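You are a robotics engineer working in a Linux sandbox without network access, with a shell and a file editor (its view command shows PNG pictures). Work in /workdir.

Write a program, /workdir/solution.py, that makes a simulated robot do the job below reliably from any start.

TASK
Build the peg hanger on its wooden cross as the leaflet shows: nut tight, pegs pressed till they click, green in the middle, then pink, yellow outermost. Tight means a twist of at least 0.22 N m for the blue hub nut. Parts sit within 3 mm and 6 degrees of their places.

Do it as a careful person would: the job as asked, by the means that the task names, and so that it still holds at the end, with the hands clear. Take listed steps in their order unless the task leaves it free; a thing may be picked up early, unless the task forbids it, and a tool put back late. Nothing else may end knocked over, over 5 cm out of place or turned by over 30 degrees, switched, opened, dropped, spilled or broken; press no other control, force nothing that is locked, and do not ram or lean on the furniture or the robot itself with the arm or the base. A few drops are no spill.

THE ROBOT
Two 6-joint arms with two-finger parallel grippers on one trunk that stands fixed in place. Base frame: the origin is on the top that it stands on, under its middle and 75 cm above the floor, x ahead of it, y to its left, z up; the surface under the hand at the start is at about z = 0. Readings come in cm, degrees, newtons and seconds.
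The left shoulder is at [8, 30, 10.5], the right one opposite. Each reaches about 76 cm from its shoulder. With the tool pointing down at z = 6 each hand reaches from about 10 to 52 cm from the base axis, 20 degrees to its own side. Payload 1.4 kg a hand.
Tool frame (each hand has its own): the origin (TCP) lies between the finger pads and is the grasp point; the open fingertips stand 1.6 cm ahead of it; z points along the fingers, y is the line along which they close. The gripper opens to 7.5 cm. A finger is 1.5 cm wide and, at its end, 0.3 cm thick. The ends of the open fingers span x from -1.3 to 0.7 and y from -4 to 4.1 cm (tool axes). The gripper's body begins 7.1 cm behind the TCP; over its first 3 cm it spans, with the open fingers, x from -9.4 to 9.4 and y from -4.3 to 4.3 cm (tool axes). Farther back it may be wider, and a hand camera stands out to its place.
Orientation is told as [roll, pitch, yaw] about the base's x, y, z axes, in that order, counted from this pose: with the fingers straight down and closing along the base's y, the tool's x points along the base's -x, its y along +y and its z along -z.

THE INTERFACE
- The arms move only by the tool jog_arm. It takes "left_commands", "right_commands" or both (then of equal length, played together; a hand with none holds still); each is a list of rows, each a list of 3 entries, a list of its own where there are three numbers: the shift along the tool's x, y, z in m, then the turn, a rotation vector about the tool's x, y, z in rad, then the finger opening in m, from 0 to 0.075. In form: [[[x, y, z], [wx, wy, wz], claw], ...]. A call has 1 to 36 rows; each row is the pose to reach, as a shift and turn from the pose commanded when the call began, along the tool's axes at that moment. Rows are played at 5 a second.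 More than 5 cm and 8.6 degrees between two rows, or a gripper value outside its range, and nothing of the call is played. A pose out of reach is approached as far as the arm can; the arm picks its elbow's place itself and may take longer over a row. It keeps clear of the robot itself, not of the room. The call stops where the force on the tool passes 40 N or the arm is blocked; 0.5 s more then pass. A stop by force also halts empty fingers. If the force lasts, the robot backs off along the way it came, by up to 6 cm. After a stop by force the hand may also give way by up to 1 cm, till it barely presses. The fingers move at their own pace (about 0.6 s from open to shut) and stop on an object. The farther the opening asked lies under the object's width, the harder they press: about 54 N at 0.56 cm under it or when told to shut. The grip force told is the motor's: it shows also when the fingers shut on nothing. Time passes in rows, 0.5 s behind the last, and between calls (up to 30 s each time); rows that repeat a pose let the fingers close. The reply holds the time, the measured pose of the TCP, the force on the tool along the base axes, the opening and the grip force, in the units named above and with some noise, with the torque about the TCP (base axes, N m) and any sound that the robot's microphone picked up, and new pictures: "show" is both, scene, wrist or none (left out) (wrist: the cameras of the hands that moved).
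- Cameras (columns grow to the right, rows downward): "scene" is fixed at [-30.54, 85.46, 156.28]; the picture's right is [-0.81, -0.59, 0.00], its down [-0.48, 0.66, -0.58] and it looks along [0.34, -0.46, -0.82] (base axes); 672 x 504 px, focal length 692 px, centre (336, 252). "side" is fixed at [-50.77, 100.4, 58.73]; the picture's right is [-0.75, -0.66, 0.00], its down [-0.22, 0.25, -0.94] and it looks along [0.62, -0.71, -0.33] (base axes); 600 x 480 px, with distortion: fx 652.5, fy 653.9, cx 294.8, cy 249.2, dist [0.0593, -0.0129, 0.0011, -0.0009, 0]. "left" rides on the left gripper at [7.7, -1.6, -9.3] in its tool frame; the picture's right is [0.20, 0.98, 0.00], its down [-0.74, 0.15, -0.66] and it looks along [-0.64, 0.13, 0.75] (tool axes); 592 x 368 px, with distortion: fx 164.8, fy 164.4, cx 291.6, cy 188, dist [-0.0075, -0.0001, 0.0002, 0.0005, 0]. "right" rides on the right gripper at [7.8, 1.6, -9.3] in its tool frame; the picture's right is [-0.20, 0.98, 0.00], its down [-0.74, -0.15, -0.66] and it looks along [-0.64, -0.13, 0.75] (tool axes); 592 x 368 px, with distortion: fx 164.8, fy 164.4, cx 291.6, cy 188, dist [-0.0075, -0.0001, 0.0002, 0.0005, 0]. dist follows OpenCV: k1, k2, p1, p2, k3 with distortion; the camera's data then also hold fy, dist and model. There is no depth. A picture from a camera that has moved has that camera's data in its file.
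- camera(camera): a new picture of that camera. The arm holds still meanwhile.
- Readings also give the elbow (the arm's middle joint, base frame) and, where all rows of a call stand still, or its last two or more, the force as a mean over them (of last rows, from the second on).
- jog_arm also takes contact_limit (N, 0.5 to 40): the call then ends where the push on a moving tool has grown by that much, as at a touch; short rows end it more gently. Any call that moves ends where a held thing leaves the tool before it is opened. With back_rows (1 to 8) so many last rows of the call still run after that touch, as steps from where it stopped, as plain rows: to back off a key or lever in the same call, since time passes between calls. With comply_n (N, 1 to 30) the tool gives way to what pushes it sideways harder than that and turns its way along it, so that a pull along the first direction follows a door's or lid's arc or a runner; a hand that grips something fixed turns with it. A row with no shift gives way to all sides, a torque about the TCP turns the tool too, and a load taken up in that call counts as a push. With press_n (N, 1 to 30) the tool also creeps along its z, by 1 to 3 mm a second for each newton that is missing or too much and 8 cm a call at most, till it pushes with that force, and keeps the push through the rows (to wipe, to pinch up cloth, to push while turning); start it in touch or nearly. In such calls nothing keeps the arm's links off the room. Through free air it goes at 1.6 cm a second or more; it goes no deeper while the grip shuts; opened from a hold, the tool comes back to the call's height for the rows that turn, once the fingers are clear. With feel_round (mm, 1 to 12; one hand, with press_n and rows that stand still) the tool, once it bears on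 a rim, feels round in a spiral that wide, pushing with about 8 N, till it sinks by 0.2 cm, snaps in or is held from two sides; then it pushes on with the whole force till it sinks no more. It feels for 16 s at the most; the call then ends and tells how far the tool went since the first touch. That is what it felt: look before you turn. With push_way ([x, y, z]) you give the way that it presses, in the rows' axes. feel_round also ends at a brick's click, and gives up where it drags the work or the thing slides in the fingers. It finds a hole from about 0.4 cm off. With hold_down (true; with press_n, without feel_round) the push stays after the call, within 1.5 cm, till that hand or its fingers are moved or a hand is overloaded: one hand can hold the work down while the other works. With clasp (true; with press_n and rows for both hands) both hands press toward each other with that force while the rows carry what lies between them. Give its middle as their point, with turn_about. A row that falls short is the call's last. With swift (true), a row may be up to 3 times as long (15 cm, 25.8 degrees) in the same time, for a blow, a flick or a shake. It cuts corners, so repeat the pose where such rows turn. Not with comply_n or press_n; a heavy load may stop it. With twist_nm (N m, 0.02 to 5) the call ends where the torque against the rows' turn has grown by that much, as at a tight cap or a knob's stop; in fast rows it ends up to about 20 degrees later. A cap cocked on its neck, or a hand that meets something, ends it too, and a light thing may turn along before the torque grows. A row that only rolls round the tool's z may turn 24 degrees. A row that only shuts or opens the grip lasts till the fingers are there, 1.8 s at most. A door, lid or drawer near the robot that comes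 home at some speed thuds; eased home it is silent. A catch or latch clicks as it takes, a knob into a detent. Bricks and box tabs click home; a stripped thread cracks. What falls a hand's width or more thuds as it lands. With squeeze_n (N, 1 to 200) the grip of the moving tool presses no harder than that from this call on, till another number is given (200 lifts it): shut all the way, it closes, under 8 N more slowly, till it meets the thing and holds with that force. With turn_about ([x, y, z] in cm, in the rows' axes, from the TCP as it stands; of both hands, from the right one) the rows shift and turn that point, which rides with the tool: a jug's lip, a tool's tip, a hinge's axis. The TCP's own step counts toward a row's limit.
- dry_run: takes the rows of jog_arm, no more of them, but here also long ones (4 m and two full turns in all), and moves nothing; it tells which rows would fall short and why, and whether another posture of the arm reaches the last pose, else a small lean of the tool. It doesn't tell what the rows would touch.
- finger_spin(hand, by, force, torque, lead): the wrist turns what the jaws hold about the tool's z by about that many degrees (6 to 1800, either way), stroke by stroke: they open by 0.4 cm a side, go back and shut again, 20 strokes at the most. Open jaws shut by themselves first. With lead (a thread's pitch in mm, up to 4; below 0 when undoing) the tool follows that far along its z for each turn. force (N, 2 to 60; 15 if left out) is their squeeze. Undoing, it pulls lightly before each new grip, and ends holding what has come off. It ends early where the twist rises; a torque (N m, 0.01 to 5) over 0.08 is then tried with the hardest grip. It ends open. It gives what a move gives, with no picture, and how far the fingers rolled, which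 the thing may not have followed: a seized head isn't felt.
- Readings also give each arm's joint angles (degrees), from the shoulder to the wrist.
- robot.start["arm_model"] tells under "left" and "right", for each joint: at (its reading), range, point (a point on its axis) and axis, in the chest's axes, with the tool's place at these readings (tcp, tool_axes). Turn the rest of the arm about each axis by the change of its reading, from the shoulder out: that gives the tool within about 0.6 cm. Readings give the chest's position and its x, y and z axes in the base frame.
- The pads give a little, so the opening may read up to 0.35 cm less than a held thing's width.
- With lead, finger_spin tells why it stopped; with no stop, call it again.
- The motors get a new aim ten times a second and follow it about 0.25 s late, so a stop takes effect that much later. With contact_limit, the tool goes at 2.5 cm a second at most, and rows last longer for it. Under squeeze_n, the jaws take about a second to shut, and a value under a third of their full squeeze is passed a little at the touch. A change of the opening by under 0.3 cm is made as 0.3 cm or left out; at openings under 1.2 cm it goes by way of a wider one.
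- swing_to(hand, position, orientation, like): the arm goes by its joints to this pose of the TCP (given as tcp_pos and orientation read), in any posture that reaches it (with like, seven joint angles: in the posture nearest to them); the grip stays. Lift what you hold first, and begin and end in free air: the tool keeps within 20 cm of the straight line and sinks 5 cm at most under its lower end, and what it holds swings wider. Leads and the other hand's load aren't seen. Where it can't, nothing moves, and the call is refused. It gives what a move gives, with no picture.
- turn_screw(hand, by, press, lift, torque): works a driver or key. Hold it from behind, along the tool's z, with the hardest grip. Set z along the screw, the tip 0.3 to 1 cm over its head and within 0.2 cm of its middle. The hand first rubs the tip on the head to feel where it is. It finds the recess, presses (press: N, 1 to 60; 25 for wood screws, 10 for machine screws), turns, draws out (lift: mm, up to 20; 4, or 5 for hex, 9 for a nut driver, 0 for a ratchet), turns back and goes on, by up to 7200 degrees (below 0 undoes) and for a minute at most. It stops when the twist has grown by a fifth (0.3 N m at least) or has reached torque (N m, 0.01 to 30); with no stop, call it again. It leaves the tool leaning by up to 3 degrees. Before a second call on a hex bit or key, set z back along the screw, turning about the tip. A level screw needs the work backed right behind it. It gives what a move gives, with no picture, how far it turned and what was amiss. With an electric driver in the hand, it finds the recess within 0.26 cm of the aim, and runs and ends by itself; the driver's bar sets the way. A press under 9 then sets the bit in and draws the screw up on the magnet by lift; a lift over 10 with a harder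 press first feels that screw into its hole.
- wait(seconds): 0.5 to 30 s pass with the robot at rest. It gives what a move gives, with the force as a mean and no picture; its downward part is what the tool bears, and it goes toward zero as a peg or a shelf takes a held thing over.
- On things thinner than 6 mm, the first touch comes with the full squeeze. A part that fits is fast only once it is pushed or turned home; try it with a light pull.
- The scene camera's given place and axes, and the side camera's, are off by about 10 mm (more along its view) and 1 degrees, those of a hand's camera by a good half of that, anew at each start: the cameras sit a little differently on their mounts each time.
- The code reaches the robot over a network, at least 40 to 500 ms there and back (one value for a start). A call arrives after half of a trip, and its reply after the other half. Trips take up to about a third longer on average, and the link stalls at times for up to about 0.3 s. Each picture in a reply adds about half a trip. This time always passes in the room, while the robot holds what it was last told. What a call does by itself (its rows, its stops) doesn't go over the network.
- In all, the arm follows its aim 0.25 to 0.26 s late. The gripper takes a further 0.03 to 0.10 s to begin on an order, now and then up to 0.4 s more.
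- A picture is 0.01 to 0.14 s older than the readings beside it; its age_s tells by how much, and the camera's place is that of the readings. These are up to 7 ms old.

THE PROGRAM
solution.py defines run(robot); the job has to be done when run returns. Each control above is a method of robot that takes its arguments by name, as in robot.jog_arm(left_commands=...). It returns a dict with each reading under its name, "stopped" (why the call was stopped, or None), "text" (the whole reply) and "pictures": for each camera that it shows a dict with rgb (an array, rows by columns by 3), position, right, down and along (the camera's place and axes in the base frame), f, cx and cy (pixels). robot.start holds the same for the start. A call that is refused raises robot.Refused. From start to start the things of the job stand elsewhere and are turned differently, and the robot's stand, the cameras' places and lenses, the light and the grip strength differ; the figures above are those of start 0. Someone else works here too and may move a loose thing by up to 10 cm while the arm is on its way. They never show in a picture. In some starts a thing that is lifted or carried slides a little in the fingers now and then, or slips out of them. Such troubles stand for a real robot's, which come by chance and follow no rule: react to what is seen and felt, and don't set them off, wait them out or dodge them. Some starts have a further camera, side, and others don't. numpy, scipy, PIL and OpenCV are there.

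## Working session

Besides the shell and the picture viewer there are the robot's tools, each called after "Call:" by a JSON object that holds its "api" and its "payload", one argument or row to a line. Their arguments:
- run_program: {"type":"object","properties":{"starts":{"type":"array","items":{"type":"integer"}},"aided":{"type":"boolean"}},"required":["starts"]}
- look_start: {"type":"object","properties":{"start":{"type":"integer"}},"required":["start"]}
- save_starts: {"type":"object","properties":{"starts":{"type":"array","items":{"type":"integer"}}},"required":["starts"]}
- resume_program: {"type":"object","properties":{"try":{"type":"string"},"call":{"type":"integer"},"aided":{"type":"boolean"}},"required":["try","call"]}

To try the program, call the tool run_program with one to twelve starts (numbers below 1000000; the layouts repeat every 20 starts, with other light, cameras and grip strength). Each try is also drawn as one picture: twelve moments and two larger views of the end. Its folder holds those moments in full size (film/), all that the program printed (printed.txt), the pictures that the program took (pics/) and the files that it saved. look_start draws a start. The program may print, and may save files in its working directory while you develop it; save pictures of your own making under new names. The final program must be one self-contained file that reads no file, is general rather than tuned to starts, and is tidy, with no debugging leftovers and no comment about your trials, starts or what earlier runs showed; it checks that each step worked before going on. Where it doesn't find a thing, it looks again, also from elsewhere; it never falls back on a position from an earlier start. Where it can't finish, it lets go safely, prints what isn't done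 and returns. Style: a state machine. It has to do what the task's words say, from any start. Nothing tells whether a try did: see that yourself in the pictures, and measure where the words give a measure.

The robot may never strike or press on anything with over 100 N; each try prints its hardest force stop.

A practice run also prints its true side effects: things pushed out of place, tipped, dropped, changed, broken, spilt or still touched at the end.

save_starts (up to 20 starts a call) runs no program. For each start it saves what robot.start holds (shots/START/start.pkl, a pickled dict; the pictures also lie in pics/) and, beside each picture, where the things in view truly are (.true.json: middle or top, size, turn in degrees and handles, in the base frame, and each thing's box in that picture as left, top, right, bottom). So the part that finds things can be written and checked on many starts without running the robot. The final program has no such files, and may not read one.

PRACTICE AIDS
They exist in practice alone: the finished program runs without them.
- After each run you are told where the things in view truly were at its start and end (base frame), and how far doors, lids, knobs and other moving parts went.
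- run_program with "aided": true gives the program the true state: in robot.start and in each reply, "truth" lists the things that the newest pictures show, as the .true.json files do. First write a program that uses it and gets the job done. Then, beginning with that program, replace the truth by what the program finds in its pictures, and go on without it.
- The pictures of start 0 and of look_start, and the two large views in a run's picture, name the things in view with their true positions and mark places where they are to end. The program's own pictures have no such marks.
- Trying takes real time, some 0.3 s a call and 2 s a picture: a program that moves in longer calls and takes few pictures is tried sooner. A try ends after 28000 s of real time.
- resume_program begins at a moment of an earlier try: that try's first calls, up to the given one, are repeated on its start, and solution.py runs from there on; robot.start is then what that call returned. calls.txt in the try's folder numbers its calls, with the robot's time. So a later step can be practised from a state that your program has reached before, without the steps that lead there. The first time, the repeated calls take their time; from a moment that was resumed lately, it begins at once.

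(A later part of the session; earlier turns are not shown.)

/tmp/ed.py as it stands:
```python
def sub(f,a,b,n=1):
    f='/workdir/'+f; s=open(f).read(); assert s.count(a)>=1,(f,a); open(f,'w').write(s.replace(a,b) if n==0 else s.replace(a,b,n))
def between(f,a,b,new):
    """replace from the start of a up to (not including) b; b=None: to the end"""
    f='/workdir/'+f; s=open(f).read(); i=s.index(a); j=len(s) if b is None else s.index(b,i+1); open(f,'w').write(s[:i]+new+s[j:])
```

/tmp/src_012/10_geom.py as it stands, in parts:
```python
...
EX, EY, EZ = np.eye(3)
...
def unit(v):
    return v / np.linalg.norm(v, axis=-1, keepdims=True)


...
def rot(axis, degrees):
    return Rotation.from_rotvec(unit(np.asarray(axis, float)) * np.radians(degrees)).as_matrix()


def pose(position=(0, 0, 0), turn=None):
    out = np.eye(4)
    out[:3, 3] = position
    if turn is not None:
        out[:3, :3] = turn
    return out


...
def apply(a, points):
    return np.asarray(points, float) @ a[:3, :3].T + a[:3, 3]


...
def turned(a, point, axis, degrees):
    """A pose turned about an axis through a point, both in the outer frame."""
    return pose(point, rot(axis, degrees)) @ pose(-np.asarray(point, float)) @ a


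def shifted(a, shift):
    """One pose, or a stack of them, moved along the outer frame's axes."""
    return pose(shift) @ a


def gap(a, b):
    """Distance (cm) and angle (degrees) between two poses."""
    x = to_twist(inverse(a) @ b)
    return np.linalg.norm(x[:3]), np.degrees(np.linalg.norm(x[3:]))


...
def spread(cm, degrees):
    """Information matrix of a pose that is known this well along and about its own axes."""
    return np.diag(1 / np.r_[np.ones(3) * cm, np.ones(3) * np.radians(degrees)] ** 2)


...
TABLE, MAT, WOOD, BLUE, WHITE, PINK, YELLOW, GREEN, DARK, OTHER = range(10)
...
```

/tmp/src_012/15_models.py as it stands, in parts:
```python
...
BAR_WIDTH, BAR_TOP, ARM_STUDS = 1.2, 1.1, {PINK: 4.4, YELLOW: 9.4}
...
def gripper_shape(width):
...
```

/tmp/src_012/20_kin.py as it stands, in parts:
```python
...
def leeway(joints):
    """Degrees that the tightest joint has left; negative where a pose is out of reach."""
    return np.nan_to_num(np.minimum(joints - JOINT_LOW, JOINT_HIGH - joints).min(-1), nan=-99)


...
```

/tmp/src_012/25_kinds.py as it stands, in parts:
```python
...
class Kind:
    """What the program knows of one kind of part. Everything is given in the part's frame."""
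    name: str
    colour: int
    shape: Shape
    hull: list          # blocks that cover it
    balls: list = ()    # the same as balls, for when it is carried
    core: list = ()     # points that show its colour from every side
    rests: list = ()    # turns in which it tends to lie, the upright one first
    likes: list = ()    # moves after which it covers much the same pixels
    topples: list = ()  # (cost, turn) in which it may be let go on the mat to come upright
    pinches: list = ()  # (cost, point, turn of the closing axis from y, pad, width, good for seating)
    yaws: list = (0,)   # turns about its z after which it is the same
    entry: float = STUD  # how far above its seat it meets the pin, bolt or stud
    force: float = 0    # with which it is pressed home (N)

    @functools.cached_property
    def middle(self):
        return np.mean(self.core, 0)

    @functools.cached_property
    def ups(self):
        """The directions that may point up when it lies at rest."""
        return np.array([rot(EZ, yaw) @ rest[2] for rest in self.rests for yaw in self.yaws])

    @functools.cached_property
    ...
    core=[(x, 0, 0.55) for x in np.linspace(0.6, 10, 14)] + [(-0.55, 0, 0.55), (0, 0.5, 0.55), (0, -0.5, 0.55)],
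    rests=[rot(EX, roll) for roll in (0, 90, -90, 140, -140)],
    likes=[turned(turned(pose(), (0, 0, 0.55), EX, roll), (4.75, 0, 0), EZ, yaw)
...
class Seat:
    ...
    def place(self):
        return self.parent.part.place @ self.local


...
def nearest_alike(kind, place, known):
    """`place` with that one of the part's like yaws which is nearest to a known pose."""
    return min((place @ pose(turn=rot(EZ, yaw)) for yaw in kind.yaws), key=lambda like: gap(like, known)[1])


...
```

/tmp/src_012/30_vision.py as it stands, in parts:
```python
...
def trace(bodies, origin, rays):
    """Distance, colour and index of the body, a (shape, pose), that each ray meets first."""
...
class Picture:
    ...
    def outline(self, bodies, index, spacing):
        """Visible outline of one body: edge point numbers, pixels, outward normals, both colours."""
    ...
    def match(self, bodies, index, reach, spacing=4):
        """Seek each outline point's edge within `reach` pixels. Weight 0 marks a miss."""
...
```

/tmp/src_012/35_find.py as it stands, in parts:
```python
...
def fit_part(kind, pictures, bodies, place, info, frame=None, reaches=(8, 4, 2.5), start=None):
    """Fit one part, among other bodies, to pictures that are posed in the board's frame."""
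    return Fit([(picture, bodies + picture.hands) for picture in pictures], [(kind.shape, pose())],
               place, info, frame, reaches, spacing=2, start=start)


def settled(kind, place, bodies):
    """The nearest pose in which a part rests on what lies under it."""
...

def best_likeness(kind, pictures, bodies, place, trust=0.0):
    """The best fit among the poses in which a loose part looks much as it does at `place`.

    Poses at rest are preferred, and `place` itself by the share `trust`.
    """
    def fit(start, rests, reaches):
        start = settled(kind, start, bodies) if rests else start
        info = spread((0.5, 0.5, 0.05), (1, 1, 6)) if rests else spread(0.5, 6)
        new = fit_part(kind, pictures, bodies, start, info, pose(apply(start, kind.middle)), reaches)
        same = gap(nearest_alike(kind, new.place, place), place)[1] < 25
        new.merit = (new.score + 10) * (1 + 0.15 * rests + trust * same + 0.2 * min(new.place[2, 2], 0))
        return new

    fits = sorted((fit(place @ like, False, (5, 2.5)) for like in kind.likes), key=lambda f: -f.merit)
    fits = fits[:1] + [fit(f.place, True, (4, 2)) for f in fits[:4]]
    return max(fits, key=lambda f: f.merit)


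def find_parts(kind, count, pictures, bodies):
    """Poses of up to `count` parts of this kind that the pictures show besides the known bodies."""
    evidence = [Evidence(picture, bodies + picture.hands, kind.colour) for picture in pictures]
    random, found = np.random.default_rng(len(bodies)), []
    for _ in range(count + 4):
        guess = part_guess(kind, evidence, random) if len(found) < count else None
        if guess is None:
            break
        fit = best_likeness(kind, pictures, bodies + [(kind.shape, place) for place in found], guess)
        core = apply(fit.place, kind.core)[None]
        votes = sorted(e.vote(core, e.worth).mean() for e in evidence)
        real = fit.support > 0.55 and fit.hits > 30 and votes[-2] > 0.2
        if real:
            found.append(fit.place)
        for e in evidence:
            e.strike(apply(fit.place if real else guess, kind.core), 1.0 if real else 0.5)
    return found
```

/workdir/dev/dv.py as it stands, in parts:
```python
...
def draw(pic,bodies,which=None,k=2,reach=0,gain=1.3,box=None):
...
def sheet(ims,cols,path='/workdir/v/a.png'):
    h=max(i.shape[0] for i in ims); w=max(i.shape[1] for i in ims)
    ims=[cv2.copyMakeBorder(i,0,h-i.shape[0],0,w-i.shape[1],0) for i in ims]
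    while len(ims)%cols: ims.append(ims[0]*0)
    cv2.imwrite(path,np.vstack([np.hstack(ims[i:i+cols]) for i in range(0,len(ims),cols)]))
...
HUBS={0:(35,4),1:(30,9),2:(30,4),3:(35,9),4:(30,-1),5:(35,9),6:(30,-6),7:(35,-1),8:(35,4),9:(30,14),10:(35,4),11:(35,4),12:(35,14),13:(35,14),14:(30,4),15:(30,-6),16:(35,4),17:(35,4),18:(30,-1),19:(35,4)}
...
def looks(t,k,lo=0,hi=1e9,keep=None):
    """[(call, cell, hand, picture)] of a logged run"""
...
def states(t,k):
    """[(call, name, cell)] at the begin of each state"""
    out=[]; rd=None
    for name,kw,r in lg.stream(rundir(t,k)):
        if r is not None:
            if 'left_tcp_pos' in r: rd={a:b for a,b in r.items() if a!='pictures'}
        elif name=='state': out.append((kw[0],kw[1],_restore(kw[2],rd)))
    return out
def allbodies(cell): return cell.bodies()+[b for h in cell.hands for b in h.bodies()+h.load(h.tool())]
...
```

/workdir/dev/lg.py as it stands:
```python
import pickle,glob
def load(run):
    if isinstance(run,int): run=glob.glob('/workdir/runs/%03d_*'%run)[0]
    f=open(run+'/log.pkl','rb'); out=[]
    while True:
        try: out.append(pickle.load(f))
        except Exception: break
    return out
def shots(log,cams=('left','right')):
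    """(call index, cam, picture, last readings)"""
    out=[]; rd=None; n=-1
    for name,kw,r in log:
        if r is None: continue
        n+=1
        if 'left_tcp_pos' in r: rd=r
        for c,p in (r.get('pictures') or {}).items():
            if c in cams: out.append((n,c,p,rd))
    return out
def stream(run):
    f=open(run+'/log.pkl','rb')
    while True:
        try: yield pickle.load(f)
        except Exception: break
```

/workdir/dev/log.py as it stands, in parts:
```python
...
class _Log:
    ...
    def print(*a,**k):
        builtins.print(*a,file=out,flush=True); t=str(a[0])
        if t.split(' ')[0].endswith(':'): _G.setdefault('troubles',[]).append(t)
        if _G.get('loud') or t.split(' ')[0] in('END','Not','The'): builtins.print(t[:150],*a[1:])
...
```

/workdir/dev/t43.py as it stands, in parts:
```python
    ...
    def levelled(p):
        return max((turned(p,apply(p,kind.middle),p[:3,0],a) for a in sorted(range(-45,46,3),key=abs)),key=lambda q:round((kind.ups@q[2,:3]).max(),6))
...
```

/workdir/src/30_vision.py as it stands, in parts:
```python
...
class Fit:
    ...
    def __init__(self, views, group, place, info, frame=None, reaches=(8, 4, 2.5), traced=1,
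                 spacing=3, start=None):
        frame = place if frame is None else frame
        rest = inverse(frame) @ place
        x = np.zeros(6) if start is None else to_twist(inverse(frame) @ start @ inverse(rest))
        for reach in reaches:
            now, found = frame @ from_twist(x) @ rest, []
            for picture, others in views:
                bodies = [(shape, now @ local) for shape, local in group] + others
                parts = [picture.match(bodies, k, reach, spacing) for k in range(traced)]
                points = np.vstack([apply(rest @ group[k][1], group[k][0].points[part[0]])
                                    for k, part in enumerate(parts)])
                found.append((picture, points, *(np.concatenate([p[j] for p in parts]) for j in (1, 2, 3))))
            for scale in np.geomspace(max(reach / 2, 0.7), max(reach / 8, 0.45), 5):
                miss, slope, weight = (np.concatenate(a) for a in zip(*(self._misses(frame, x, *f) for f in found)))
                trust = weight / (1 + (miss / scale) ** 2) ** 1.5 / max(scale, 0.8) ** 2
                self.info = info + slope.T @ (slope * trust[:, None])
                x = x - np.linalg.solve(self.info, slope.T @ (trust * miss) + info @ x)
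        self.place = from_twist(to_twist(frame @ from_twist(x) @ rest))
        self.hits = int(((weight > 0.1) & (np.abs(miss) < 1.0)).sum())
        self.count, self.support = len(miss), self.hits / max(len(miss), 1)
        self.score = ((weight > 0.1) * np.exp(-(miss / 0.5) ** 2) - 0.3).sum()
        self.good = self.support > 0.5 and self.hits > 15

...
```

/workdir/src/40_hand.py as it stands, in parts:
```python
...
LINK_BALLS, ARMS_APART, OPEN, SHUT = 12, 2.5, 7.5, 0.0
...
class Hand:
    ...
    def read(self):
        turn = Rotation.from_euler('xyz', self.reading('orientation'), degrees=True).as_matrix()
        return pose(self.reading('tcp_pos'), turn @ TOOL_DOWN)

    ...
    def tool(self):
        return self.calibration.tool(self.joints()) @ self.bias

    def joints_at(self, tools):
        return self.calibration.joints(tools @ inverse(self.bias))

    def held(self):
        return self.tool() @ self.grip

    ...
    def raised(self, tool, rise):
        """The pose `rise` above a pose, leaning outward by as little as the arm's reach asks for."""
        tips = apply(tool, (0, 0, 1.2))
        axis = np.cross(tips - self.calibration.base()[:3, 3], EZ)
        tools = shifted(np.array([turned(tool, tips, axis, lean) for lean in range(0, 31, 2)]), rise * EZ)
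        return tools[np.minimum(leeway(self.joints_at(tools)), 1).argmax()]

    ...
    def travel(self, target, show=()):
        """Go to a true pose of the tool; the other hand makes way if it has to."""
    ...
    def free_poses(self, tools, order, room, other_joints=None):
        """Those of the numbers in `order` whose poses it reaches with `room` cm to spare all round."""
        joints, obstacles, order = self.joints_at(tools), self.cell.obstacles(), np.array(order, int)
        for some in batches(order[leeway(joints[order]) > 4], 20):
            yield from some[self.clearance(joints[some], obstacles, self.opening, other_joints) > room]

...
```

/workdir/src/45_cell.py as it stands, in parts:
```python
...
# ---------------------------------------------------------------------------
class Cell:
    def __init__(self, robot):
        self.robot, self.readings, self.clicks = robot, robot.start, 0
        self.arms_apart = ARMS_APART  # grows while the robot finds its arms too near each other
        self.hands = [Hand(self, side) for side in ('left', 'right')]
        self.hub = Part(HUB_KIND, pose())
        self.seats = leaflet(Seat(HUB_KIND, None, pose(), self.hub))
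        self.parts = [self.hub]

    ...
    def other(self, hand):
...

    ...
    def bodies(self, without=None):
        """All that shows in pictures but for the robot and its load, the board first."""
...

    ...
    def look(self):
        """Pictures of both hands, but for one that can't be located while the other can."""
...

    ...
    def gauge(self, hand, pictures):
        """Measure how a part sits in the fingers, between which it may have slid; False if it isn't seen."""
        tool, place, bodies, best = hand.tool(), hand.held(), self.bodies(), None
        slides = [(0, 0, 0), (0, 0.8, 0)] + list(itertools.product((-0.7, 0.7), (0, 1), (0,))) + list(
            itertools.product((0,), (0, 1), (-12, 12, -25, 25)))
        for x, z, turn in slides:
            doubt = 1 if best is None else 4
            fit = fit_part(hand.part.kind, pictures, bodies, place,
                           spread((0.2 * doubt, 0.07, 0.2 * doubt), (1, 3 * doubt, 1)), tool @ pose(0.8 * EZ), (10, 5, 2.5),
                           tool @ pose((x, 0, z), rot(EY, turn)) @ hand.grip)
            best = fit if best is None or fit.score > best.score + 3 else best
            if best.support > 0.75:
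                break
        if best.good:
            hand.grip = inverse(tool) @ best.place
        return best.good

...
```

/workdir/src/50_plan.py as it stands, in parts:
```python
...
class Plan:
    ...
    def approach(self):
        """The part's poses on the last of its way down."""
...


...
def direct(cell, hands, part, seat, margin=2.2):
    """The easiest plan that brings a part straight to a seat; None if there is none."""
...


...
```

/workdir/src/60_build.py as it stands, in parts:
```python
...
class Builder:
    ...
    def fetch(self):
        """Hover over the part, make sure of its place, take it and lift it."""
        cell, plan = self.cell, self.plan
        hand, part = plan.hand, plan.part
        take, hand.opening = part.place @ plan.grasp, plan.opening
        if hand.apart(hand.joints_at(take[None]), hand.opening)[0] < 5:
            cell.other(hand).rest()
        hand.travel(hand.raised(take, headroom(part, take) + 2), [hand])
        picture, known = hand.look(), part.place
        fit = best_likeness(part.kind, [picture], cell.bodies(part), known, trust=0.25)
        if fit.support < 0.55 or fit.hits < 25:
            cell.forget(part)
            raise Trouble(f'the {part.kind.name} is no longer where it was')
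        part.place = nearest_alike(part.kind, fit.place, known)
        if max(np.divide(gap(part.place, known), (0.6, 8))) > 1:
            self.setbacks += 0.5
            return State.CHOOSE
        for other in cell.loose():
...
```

```bash
cd /workdir && export OMP_NUM_THREADS=1 && cat > /tmp/e3.py <<'EOF'
exec(open('/workdir/dev/ed.py').read())
sub('src/30_vision.py',"        self.score = ((weight > 0.1) * np.exp(-(miss / 0.5) ** 2) - 0.3).sum()\n","        self.score = ((weight > 0.1) * np.exp(-(miss / 2) ** 2)).sum() / (self.count + 15)\n")
between('src/35_find.py',"def best_likeness","def find_parts",'''def levelled(kind, place):
    """A pose rolled about the part's long axis till one of the faces that it rests on looks down."""
    rolled = (turned(place, apply(place, kind.middle), place[:3, :3] @ kind.axis, roll)
              for roll in sorted(range(-45, 46, 3), key=abs))
    return max(rolled, key=lambda like: round(kind.restfulness(like), 6))


def best_likeness(kind, pictures, bodies, place, known=False):
    """The best fit among the poses in which a loose part looks much as it does at `place`.

    Poses at rest are preferred. A `known` place is preferred too, and its height is trusted.
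    """
    def fit(start, rests):
        info = spread((0.5, 0.5, 0.05), (1, 1, 6)) if rests or known else spread(0.5, 6)
        new = fit_part(kind, pictures, bodies, start, info, pose(apply(start, kind.middle)), (4, 2) if rests else (5, 2.5))
        same = known and gap(nearest_alike(kind, new.place, place), place)[1] < 25
        return new.score + 0.03 * (rests + same) + 0.05 * min(new.place[2, 2], 0) + 0.3 * kind.restfulness(new.place), new

    fits = sorted((fit(levelled(kind, place @ like), False) for like in kind.likes), key=lambda pair: -pair[0])
    fits += [fit(settled(kind, new.place, bodies), True) for _, new in fits[:4]]
    return max(fits, key=lambda pair: pair[0])[1]


''')
K='src/25_kinds.py'
sub(K,"    rests: list = ()    # turns in","    axis: tuple = (0, 0, 1)  # its long axis\n    rests: list = ()    # turns in")
sub(K,"    @functools.cached_property\n    def grasps","""    def restfulness(self, place):
        \"\"\"1 for a pose that lies flat on one of its rests, less for one that leans.\"\"\"
        return (self.ups @ place[2, :3]).max()

    @functools.cached_property
    def grasps""")
sub(K,"    rests=[rot(EX, roll) for roll in (0, 90, -90, 140, -140)],","    axis=(1, 0, 0), rests=[rot(EX, roll) for roll in (0, 90, -90, 140, -140)],")
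sub('src/60_build.py',"cell.bodies(part), known, trust=0.25)","cell.bodies(part), known, known=True)")
sub('src/60_build.py',"picture, known = hand.look(), part.place\n        fit = best_likeness(part.kind, [picture], cell.bodies(part), known, known=True)","picture, known = hand.look(), part.place\n        fit = best_likeness(part.kind, [picture], cell.bodies(part), known, trusted=True)")
F='src/35_find.py'
sub(F,"place, known=False):","place, trusted=False):"); sub(F,"A `known` place is preferred too, and its height is trusted.","A `trusted` place is preferred too, and its height is kept.")
sub(F,"if rests or known else","if rests or trusted else"); sub(F,"same = known and","same = trusted and")
sub('src/45_cell.py',"fit.score > best.score + 3","fit.score > best.score + 0.08 * (best is first)")
sub('src/45_cell.py',"            best = fit if best is None","            first = fit if best is None else first\n            best = fit if best is None")
EOF
python /tmp/e3.py; cat > dev/t45.py <<'EOF'
"""gauge under simulated slides"""
exec(open('/workdir/dev/dv.py').read())
import time
t,k=map(int,sys.argv[1:3]); S=states(t,k); rng=np.random.default_rng(k); out=[]
ns=[S[i+1][0] for i,s in enumerate(S[:-1]) if s[1]=='align' and S[i+1][1]=='press']
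L=looks(t,k,keep=lambda n:n in ns); hub=np.array([*HUBS[k%20],0])
for m in ns:
    ls=[l for l in L if l[0]==m]; cell=ls[-1][1]; hand=[h for h in cell.hands if h.part][0]; pics=[l[3] for l in ls if l[3].located or l[2].part]; kind=hand.part.kind
    ok=cell.gauge(hand,pics); g0=hand.grip; res=[]
    for size in(0.4,0.8,1.2):
        a=rng.uniform(0,6.28); x=size*np.cos(a); z=size*np.sin(a); turn=rng.uniform(-15,15)*size
        hand.grip=pose(0.8*EZ)@pose((x,0,-abs(z)),rot(EY,turn))@pose(-0.8*EZ)@g0; t0=time.process_time()
        ok=cell.gauge(hand,pics); d=gap(hand.grip,g0); res.append('%s %.2f/%.0f'%('ok ' if ok else 'NO ',*d)+(' BAD(%.1f %.1f %.0f)'%(x,abs(z),turn) if ok and (d[0]>.25 or d[1]>3) else ''))
    print(k,m,kind.name[:5],' | '.join(res),flush=True)
EOF
(python dev/t45.py 12 27 > /tmp/a.out 2>&1 &); python dev/t45.py 12 21; sleep 10; cat /tmp/a.out
```

```text
21 24 white ok  0.00/0 | ok  0.01/0 | ok  0.00/0
21 43 white ok  0.02/1 | ok  0.01/1 | ok  0.01/1
21 64 white ok  0.03/0 | ok  0.40/2 BAD(0.5 0.6 5) | ok  0.02/0
21 83 white ok  0.02/0 | ok  0.10/0 | ok  0.25/1 BAD(-1.1 0.4 -18)
21 108 blue  ok  0.01/0 | ok  0.01/0 | ok  0.00/0
21 228 green ok  0.09/2 | ok  0.03/1 | ok  0.04/1
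21 253 pink  ok  0.07/1 | ok  0.11/1 | ok  0.04/0
21 278 pink  ok  0.02/0 | ok  0.05/0 | ok  0.01/0
21 303 pink  ok  0.04/1 | ok  0.01/0 | ok  0.04/1
21 325 pink  ok  0.03/0 | ok  0.04/1 | ok  0.02/0
21 350 yello ok  0.24/2 | ok  0.12/2 | ok  0.31/8 BAD(1.2 0.3 -12)
21 374 yello ok  0.01/0 | ok  0.11/0 | ok  0.01/0
21 395 yello ok  0.01/0 | ok  0.42/2 BAD(0.0 0.8 9) | ok  0.01/0
21 421 yello ok  0.07/6 BAD(0.1 0.4 -6) | ok  0.07/6 BAD(0.5 0.6 5) | ok  0.01/0
21 443 yello ok  0.01/0 | ok  0.01/0 | ok  0.01/0
27 26 white ok  0.01/0 | ok  0.00/0 | ok  0.01/0
27 48 white ok  0.01/0 | ok  0.01/0 | ok  0.02/0
27 73 white ok  0.03/0 | ok  0.00/0 | ok  0.00/0
27 96 white ok  0.00/0 | ok  0.00/0 | ok  0.00/0
27 123 blue  ok  0.02/0 | ok  0.05/1 | ok  0.01/0
27 255 green ok  0.01/1 | ok  0.00/0 | ok  0.01/0
27 276 pink  ok  0.19/1 | ok  0.19/1 | ok  0.16/0
27 296 pink  ok  0.06/2 | ok  0.03/1 | ok  0.09/2
27 319 pink  ok  0.04/1 | ok  0.09/2 | ok  0.01/0
27 339 pink  ok  0.02/0 | ok  0.00/0 | ok  0.02/0
27 362 yello ok  0.01/0 | ok  0.01/0 | ok  0.00/0
27 383 yello ok  0.02/1 | ok  0.13/2 | ok  0.03/0
27 407 yello ok  0.01/0 | ok  0.14/1 | ok  0.06/0
27 430 yello ok  0.02/0 | ok  0.01/0 | ok  0.01/0
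```

```bash
cd /workdir && export OMP_NUM_THREADS=1 && cat > /tmp/e4.py <<'EOF'
exec(open('/workdir/dev/ed.py').read())
between('src/45_cell.py',"        tool, place, bodies, best = hand.tool()","        if best.good:",'''        tool, place, bodies = hand.tool(), hand.held(), self.bodies()

        def fit(x, z, turn, doubt):
            info = spread((0.2 * doubt, 0.07, 0.2 * doubt), (1, 3 * doubt, 1))
            return fit_part(hand.part.kind, pictures, bodies, place, info, tool @ pose(0.8 * EZ), (10, 5, 2.5),
                            tool @ pose((x, 0, z), rot(EY, turn)) @ hand.grip)

        best = fit(0, 0, 0, 1)
        to_beat = best.score + 0.08
        for slide in SLIDES:
            if best.support > 0.75:
                break
            slid = fit(*slide, 4)
            if slid.score > to_beat:
                best, to_beat = slid, slid.score
''')
sub('src/45_cell.py',"class Cell:","""# How a part may have slid between the fingers: along the tool's x and z, and about its y.
SLIDES = ([(0, 0, 0), (0, 0.8, 0)] + [(x, z, 0) for x in (-0.7, 0.7) for z in (0, 1)]
          + [(0, z, turn) for z in (0, 1) for turn in (-12, 12, -25, 25)])


class Cell:""")
EOF
python /tmp/e4.py; cat > dev/t46.py <<'EOF'
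"""watcher's feasible views at a carry state"""
exec(open('/workdir/dev/dv.py').read())
exec(open('/workdir/dev/t24.py').read().split("base=[")[0].split("import time,copy")[1])
t,k,n=map(int,sys.argv[1:4]); cell=[s[2] for s in states(t,k) if s[0]==n and s[1]=='carry'][0]; cell.readings=dict(cell.readings); EV=[]
worker=[h for h in cell.hands if h.part][0]; hand=cell.other(worker); seat=next(s for s in cell.seats if s.part is None); kind=seat.kind
plan=direct(cell,[worker],worker.part,seat); put=plan.end@plan.grasp; worker.travel(worker.raised(put,kind.entry+3)); tools=[put,worker.raised(put,1.5)]; places=plan.approach()
points=np.vstack([apply(p,kind.core) for p in places]); spot=points.mean(0); alike=(WHITE,OTHER) if kind.colour==WHITE else (kind.colour,); hand.opening=SHUT
views=shifted(hand.side_views,spot); cameras=views@hand.mount; lines=spot-cameras[:,:3,3]; seen=np.einsum('nij,ni->nj',cameras[:,:3,:3],lines)
costs=np.linalg.norm(lines,axis=1)/4-3*np.abs(unit(lines)@put[:3,1])-2*unit(lines)[:,2]
fit=(np.abs(seen[:,:2])<seen[:,2:]*(1.4,.85)).all(1)&(views[:,2,3]>10.5); order=[k for k in np.argsort(costs) if fit[k]]
print('spot',spot,'y',put[:3,1],len(order),'reach',(leeway(hand.joints_at(views[order]))>4).sum())
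bodies=cell.bodies()+[(gripper_shape(BAR_WIDTH),tools[-1])]; C=[]
for i,k in enumerate(hand.free_poses(views,order,2,worker.joints_at(np.array([worker.tool(),*tools])))):
    s=points-cameras[k,:3,3]; d,col,_=trace(bodies+[(gripper_shape(SHUT),views[k])],cameras[k,:3,3],unit(s)); vis=d>np.linalg.norm(s,axis=1)-.5; sh=vis*np.where(np.isin(col,alike),.3,1)
    C.append((costs[k]-8*sh.mean(),i,cameras[k,:3,3],np.linalg.norm(lines[k]),abs(unit(lines[k])@put[:3,1]),-np.degrees(np.arcsin(unit(lines[k])[2])),vis.mean(),sh.mean()))
print(len(C),'free')
for c in sorted(C,key=lambda c:c[0])[:9]: print('%.1f #%d %s d%.0f side %.2f el %.0f vis %.2f shown %.2f'%c)
EOF
python dev/t46.py 12 36 40; python dev/t46.py 12 21 390
```

```text
spot [ 0.    6.72 11.31] y [-1.  0.  0.] 2328 reach 324
159 free
0.1 #0 [-18.9    1.66  15.47] d20 side 0.94 el 12 vis 0.71 shown 0.31
0.4 #31 [-11.13 -12.55  20.3 ] d24 side 0.46 el 22 vis 0.62 shown 0.62
0.4 #32 [-11.13 -12.55  20.3 ] d24 side 0.46 el 22 vis 0.62 shown 0.62
0.5 #12 [-20.35   6.72  24.03] d24 side 0.85 el 32 vis 0.65 shown 0.50
0.6 #22 [-14.39  -7.67  24.03] d24 side 0.60 el 32 vis 0.59 shown 0.59
0.6 #14 [-19.66   1.45  24.03] d24 side 0.82 el 32 vis 0.62 shown 0.49
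0.7 #15 [-15.73  -9.02  20.3 ] d24 side 0.66 el 22 vis 0.62 shown 0.51
0.9 #2 [-20.33  -5.02  16.3 ] d24 side 0.85 el 12 vis 0.68 shown 0.37
0.9 #3 [-20.33  -5.02  16.3 ] d24 side 0.85 el 12 vis 0.68 shown 0.37
spot [ -0.39 -11.78  15.01] y [-1.    0.04 -0.  ] 2616 reach 368
91 free
-0.2 #38 [ 6.7  14.67 20.83] d28 side 0.22 el 12 vis 0.88 shown 0.88
-0.2 #39 [ 6.7  14.67 20.83] d28 side 0.22 el 12 vis 0.88 shown 0.88
0.5 #46 [ 6.33 13.29 25.5 ] d28 side 0.21 el 22 vis 0.83 shown 0.83
0.5 #47 [ 6.33 13.29 25.5 ] d28 side 0.21 el 22 vis 0.83 shown 0.83
1.0 #66 [ 7.97 19.4  21.87] d33 side 0.22 el 12 vis 0.88 shown 0.88
1.0 #67 [ 7.97 19.4  21.87] d33 side 0.22 el 12 vis 0.88 shown 0.88
1.7 #5 [11.35  8.55 20.  ] d24 side 0.46 el 12 vis 0.42 shown 0.42
1.7 #73 [ 7.53 17.77 27.37] d33 side 0.21 el 22 vis 0.83 shown 0.83
1.8 #0 [-20.72  -0.04  20.  ] d24 side 0.86 el 12 vis 0.25 shown 0.25
```

```bash
cd /workdir && export OMP_NUM_THREADS=1 && grep -c "located False" runs/012*/trace.txt runs/011*/trace.txt | tr '\n' ' '; grep "located False" runs/012_start26/trace.txt | head -20 | cut -c1-60 | tr '\n' ';'; grep -n -B6 -A3 "not seen on the bolt" runs/012_start26/trace.txt | cut -c1-170
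```

```text
runs/012_start21/trace.txt:0 runs/012_start24/trace.txt:9 runs/012_start26/trace.txt:14 runs/012_start27/trace.txt:0 runs/012_start29/trace.txt:0 runs/012_start31/trace.txt:3 runs/012_start34/trace.txt:0 runs/012_start35/trace.txt:0 runs/012_start36/trace.txt:0 runs/012_start38/trace.txt:0 runs/011_start0/trace.txt:0 runs/011_start13/trace.txt:19 runs/011_start6/trace.txt:22 runs/011_start9/trace.txt:11     look 7 right located False [0. 0. 0.] [0. 0. 0.];    look 178 left located False [0. 0. 0.] [0. 0. 0.];    look 185 left located False [0. 0. 0.] [0. 0. 0.];    look 192 left located False [0. 0. 0.] [0. 0. 0.];    look 200 left located False [0. 0. 0.] [0. 0. 0.];    look 207 left located False [0. 0. 0.] [0. 0. 0.];    look 214 left located False [0. 0. 0.] [0. 0. 0.];    look 226 left located False [0. 0. 0.] [0. 0. 0.];    look 228 left located False [0. 0. 0.] [0. 0. 0.];    look 230 left located False [0. 0. 0.] [0. 0. 0.];    look 415 left located False [0. 0. 0.] [0. 0. 0.];    look 418 left located False [0. 0. 0.] [0. 0. 0.];    look 424 left located False [ 0.01  0.01 -0.01] [ 0. -0.;    look 429 left located False [ 0.01  0.01 -0.01] [ 0. -0.;112-SCREW n=158 t=403 cpu=100 
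113-    shut 162 3.3 15.0
114-    turn 163 yaw 107.7 M [0.0, 0.02, 0.05] F [3.6, 2.4, 1.6] [(11.5, 57.0), (5.9, -93.0)]
115-    turn 164 yaw 23.1 M [-0.06, -0.02, 0.05] F [1.9, 2.2, 1.2] [(11.5, -25.0), (5.9, -93.0)]
116-SCREW n=165 t=421 cpu=101 
117-    measure 168 blue nut sup 0.50/98 [ 0.02 -0.07 11.47] y-0.0 t0.0 | off [ 0.02  0.03 -0.03] y-25.0 t0
118:SCREW: the nut is not seen on the bolt
119-RECOVER n=168 t=426 cpu=102 
120-SURVEY n=169 t=428 cpu=102 
121-    measure 173 pink peg sup 0.00/0 [ -7.52 -31.02   4.53] y89.0 t0.5 | off [-0.02 -0.02  0.03] y-90.0 t0
--
385-      pink peg [-6.8   0.03 12.51] y-179.7 t0.2 | off [-0.    0.03  0.01] y0.0 t0 seat [ 0.01 -0.    0.03] [-0.2 -0.4  0.3]
386-      pink peg [ 0.06  6.69 12.55] y87.8 t0.9 | off [ 0.06 -0.01  0.05] y88.0 t0 seat [-0.01 -0.1   0.03] [-0.9 -0.6 -3.2]
387-      yellow peg [ -0.21 -11.88  12.53] y89.5 t0.3 | off [-0.01  0.02  0.03] y-90.0 t0 seat [0.01 0.02 0.03] [ 0.8 -0.3 -0.2]
388-      yellow peg [-11.81  -0.02  12.52] y-178.4 t0.6 | off [-0.01 -0.02  0.02] y-180.0 t0 seat [0.   0.01 0.07] [-0.9 -0.2  1.6]
389-      yellow peg [11.8  -0.44 12.51] y-3.4 t0.8 | off [-0.    0.06  0.01] y179.0 t0 seat [ 0.03  0.07 -0.02] [ 0.6 -0.5 -1.6]
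390-      yellow peg [-0.01 11.71 12.5 ] y-90.2 t0.1 | off [0.09 0.01 0.  ] y89.0 t0 seat [-0.02 -0.07 -0.01] [-0.2  0.  -1.1]
391:END t=1116 calls=485 cpu=196 rss=273 setbacks=2.9 {'SCREW: the nut is not seen on the bolt': 1, 'ALIGN: jog_arm was refused: the rows must be a list of 1 to 36 entrie
```

```bash
cd /workdir && export OMP_NUM_THREADS=1 && cat > dev/t47.py <<'EOF'
"""t47.py (TRY START N SIDE)...: single looks with outlines and the board fit's numbers"""
exec(open('/workdir/dev/dv.py').read())
ims=[]; A=sys.argv[1:]
for t,k,n,side in zip(*[iter(A)]*4):
    n,cell,h,p=[l for l in looks(int(t),int(k),int(n),int(n)) if l[2].side[0]==side][0]
    B=allbodies(cell); im=draw(p,B,[0]+list(range(2,len(cell.bodies()))),1.5,3)
    _,px,_,w=p.match(B,0,3,3); _,p0,nn,_,_=p.outline(B,0,3); m=((px-p0)*nn).sum(1)
    cv2.putText(im,'%s %s %d %s pts %d w %d near %d'%(t,k,n,p.located,len(w),(w>.1).sum(),((w>.1)&(abs(m)<1)).sum()),(5,20),0,0.7,(0,255,255),2); ims.append(im); print(p.pose[:3,3],p.balance)
sheet(ims,2)
EOF
grep "located False" runs/011_start13/trace.txt runs/011_start6/trace.txt runs/012_start31/trace.txt | awk '{print $3 $4}' | tr '\n' ' '; python dev/t47.py 12 26 168 l 12 26 178 l 12 26 415 l 12 26 7 r
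```

```text
268right 271right 275right 280right 313right 316right 317right 321right 326right 358right 361right 362right 366right 372right 402right 405right 406right 407right 413right 7right 357left 360left 361left 365left 370left 399left 402left 406left 412left 520left 521left 525left 533left 534left 538left 545left 546left 550left 557left 558left 562left 368right 372right 378right [ 6.73 26.58 17.17] [ 0.01 -0.02 -0.09]
[13.66 23.64 16.7 ] [-0.06  0.11 -0.19]
[-0.37 14.27 24.9 ] [-0.04  0.1   0.04]
[-26.76 -19.92  20.96] [-0.06  0.14  0.02]
```

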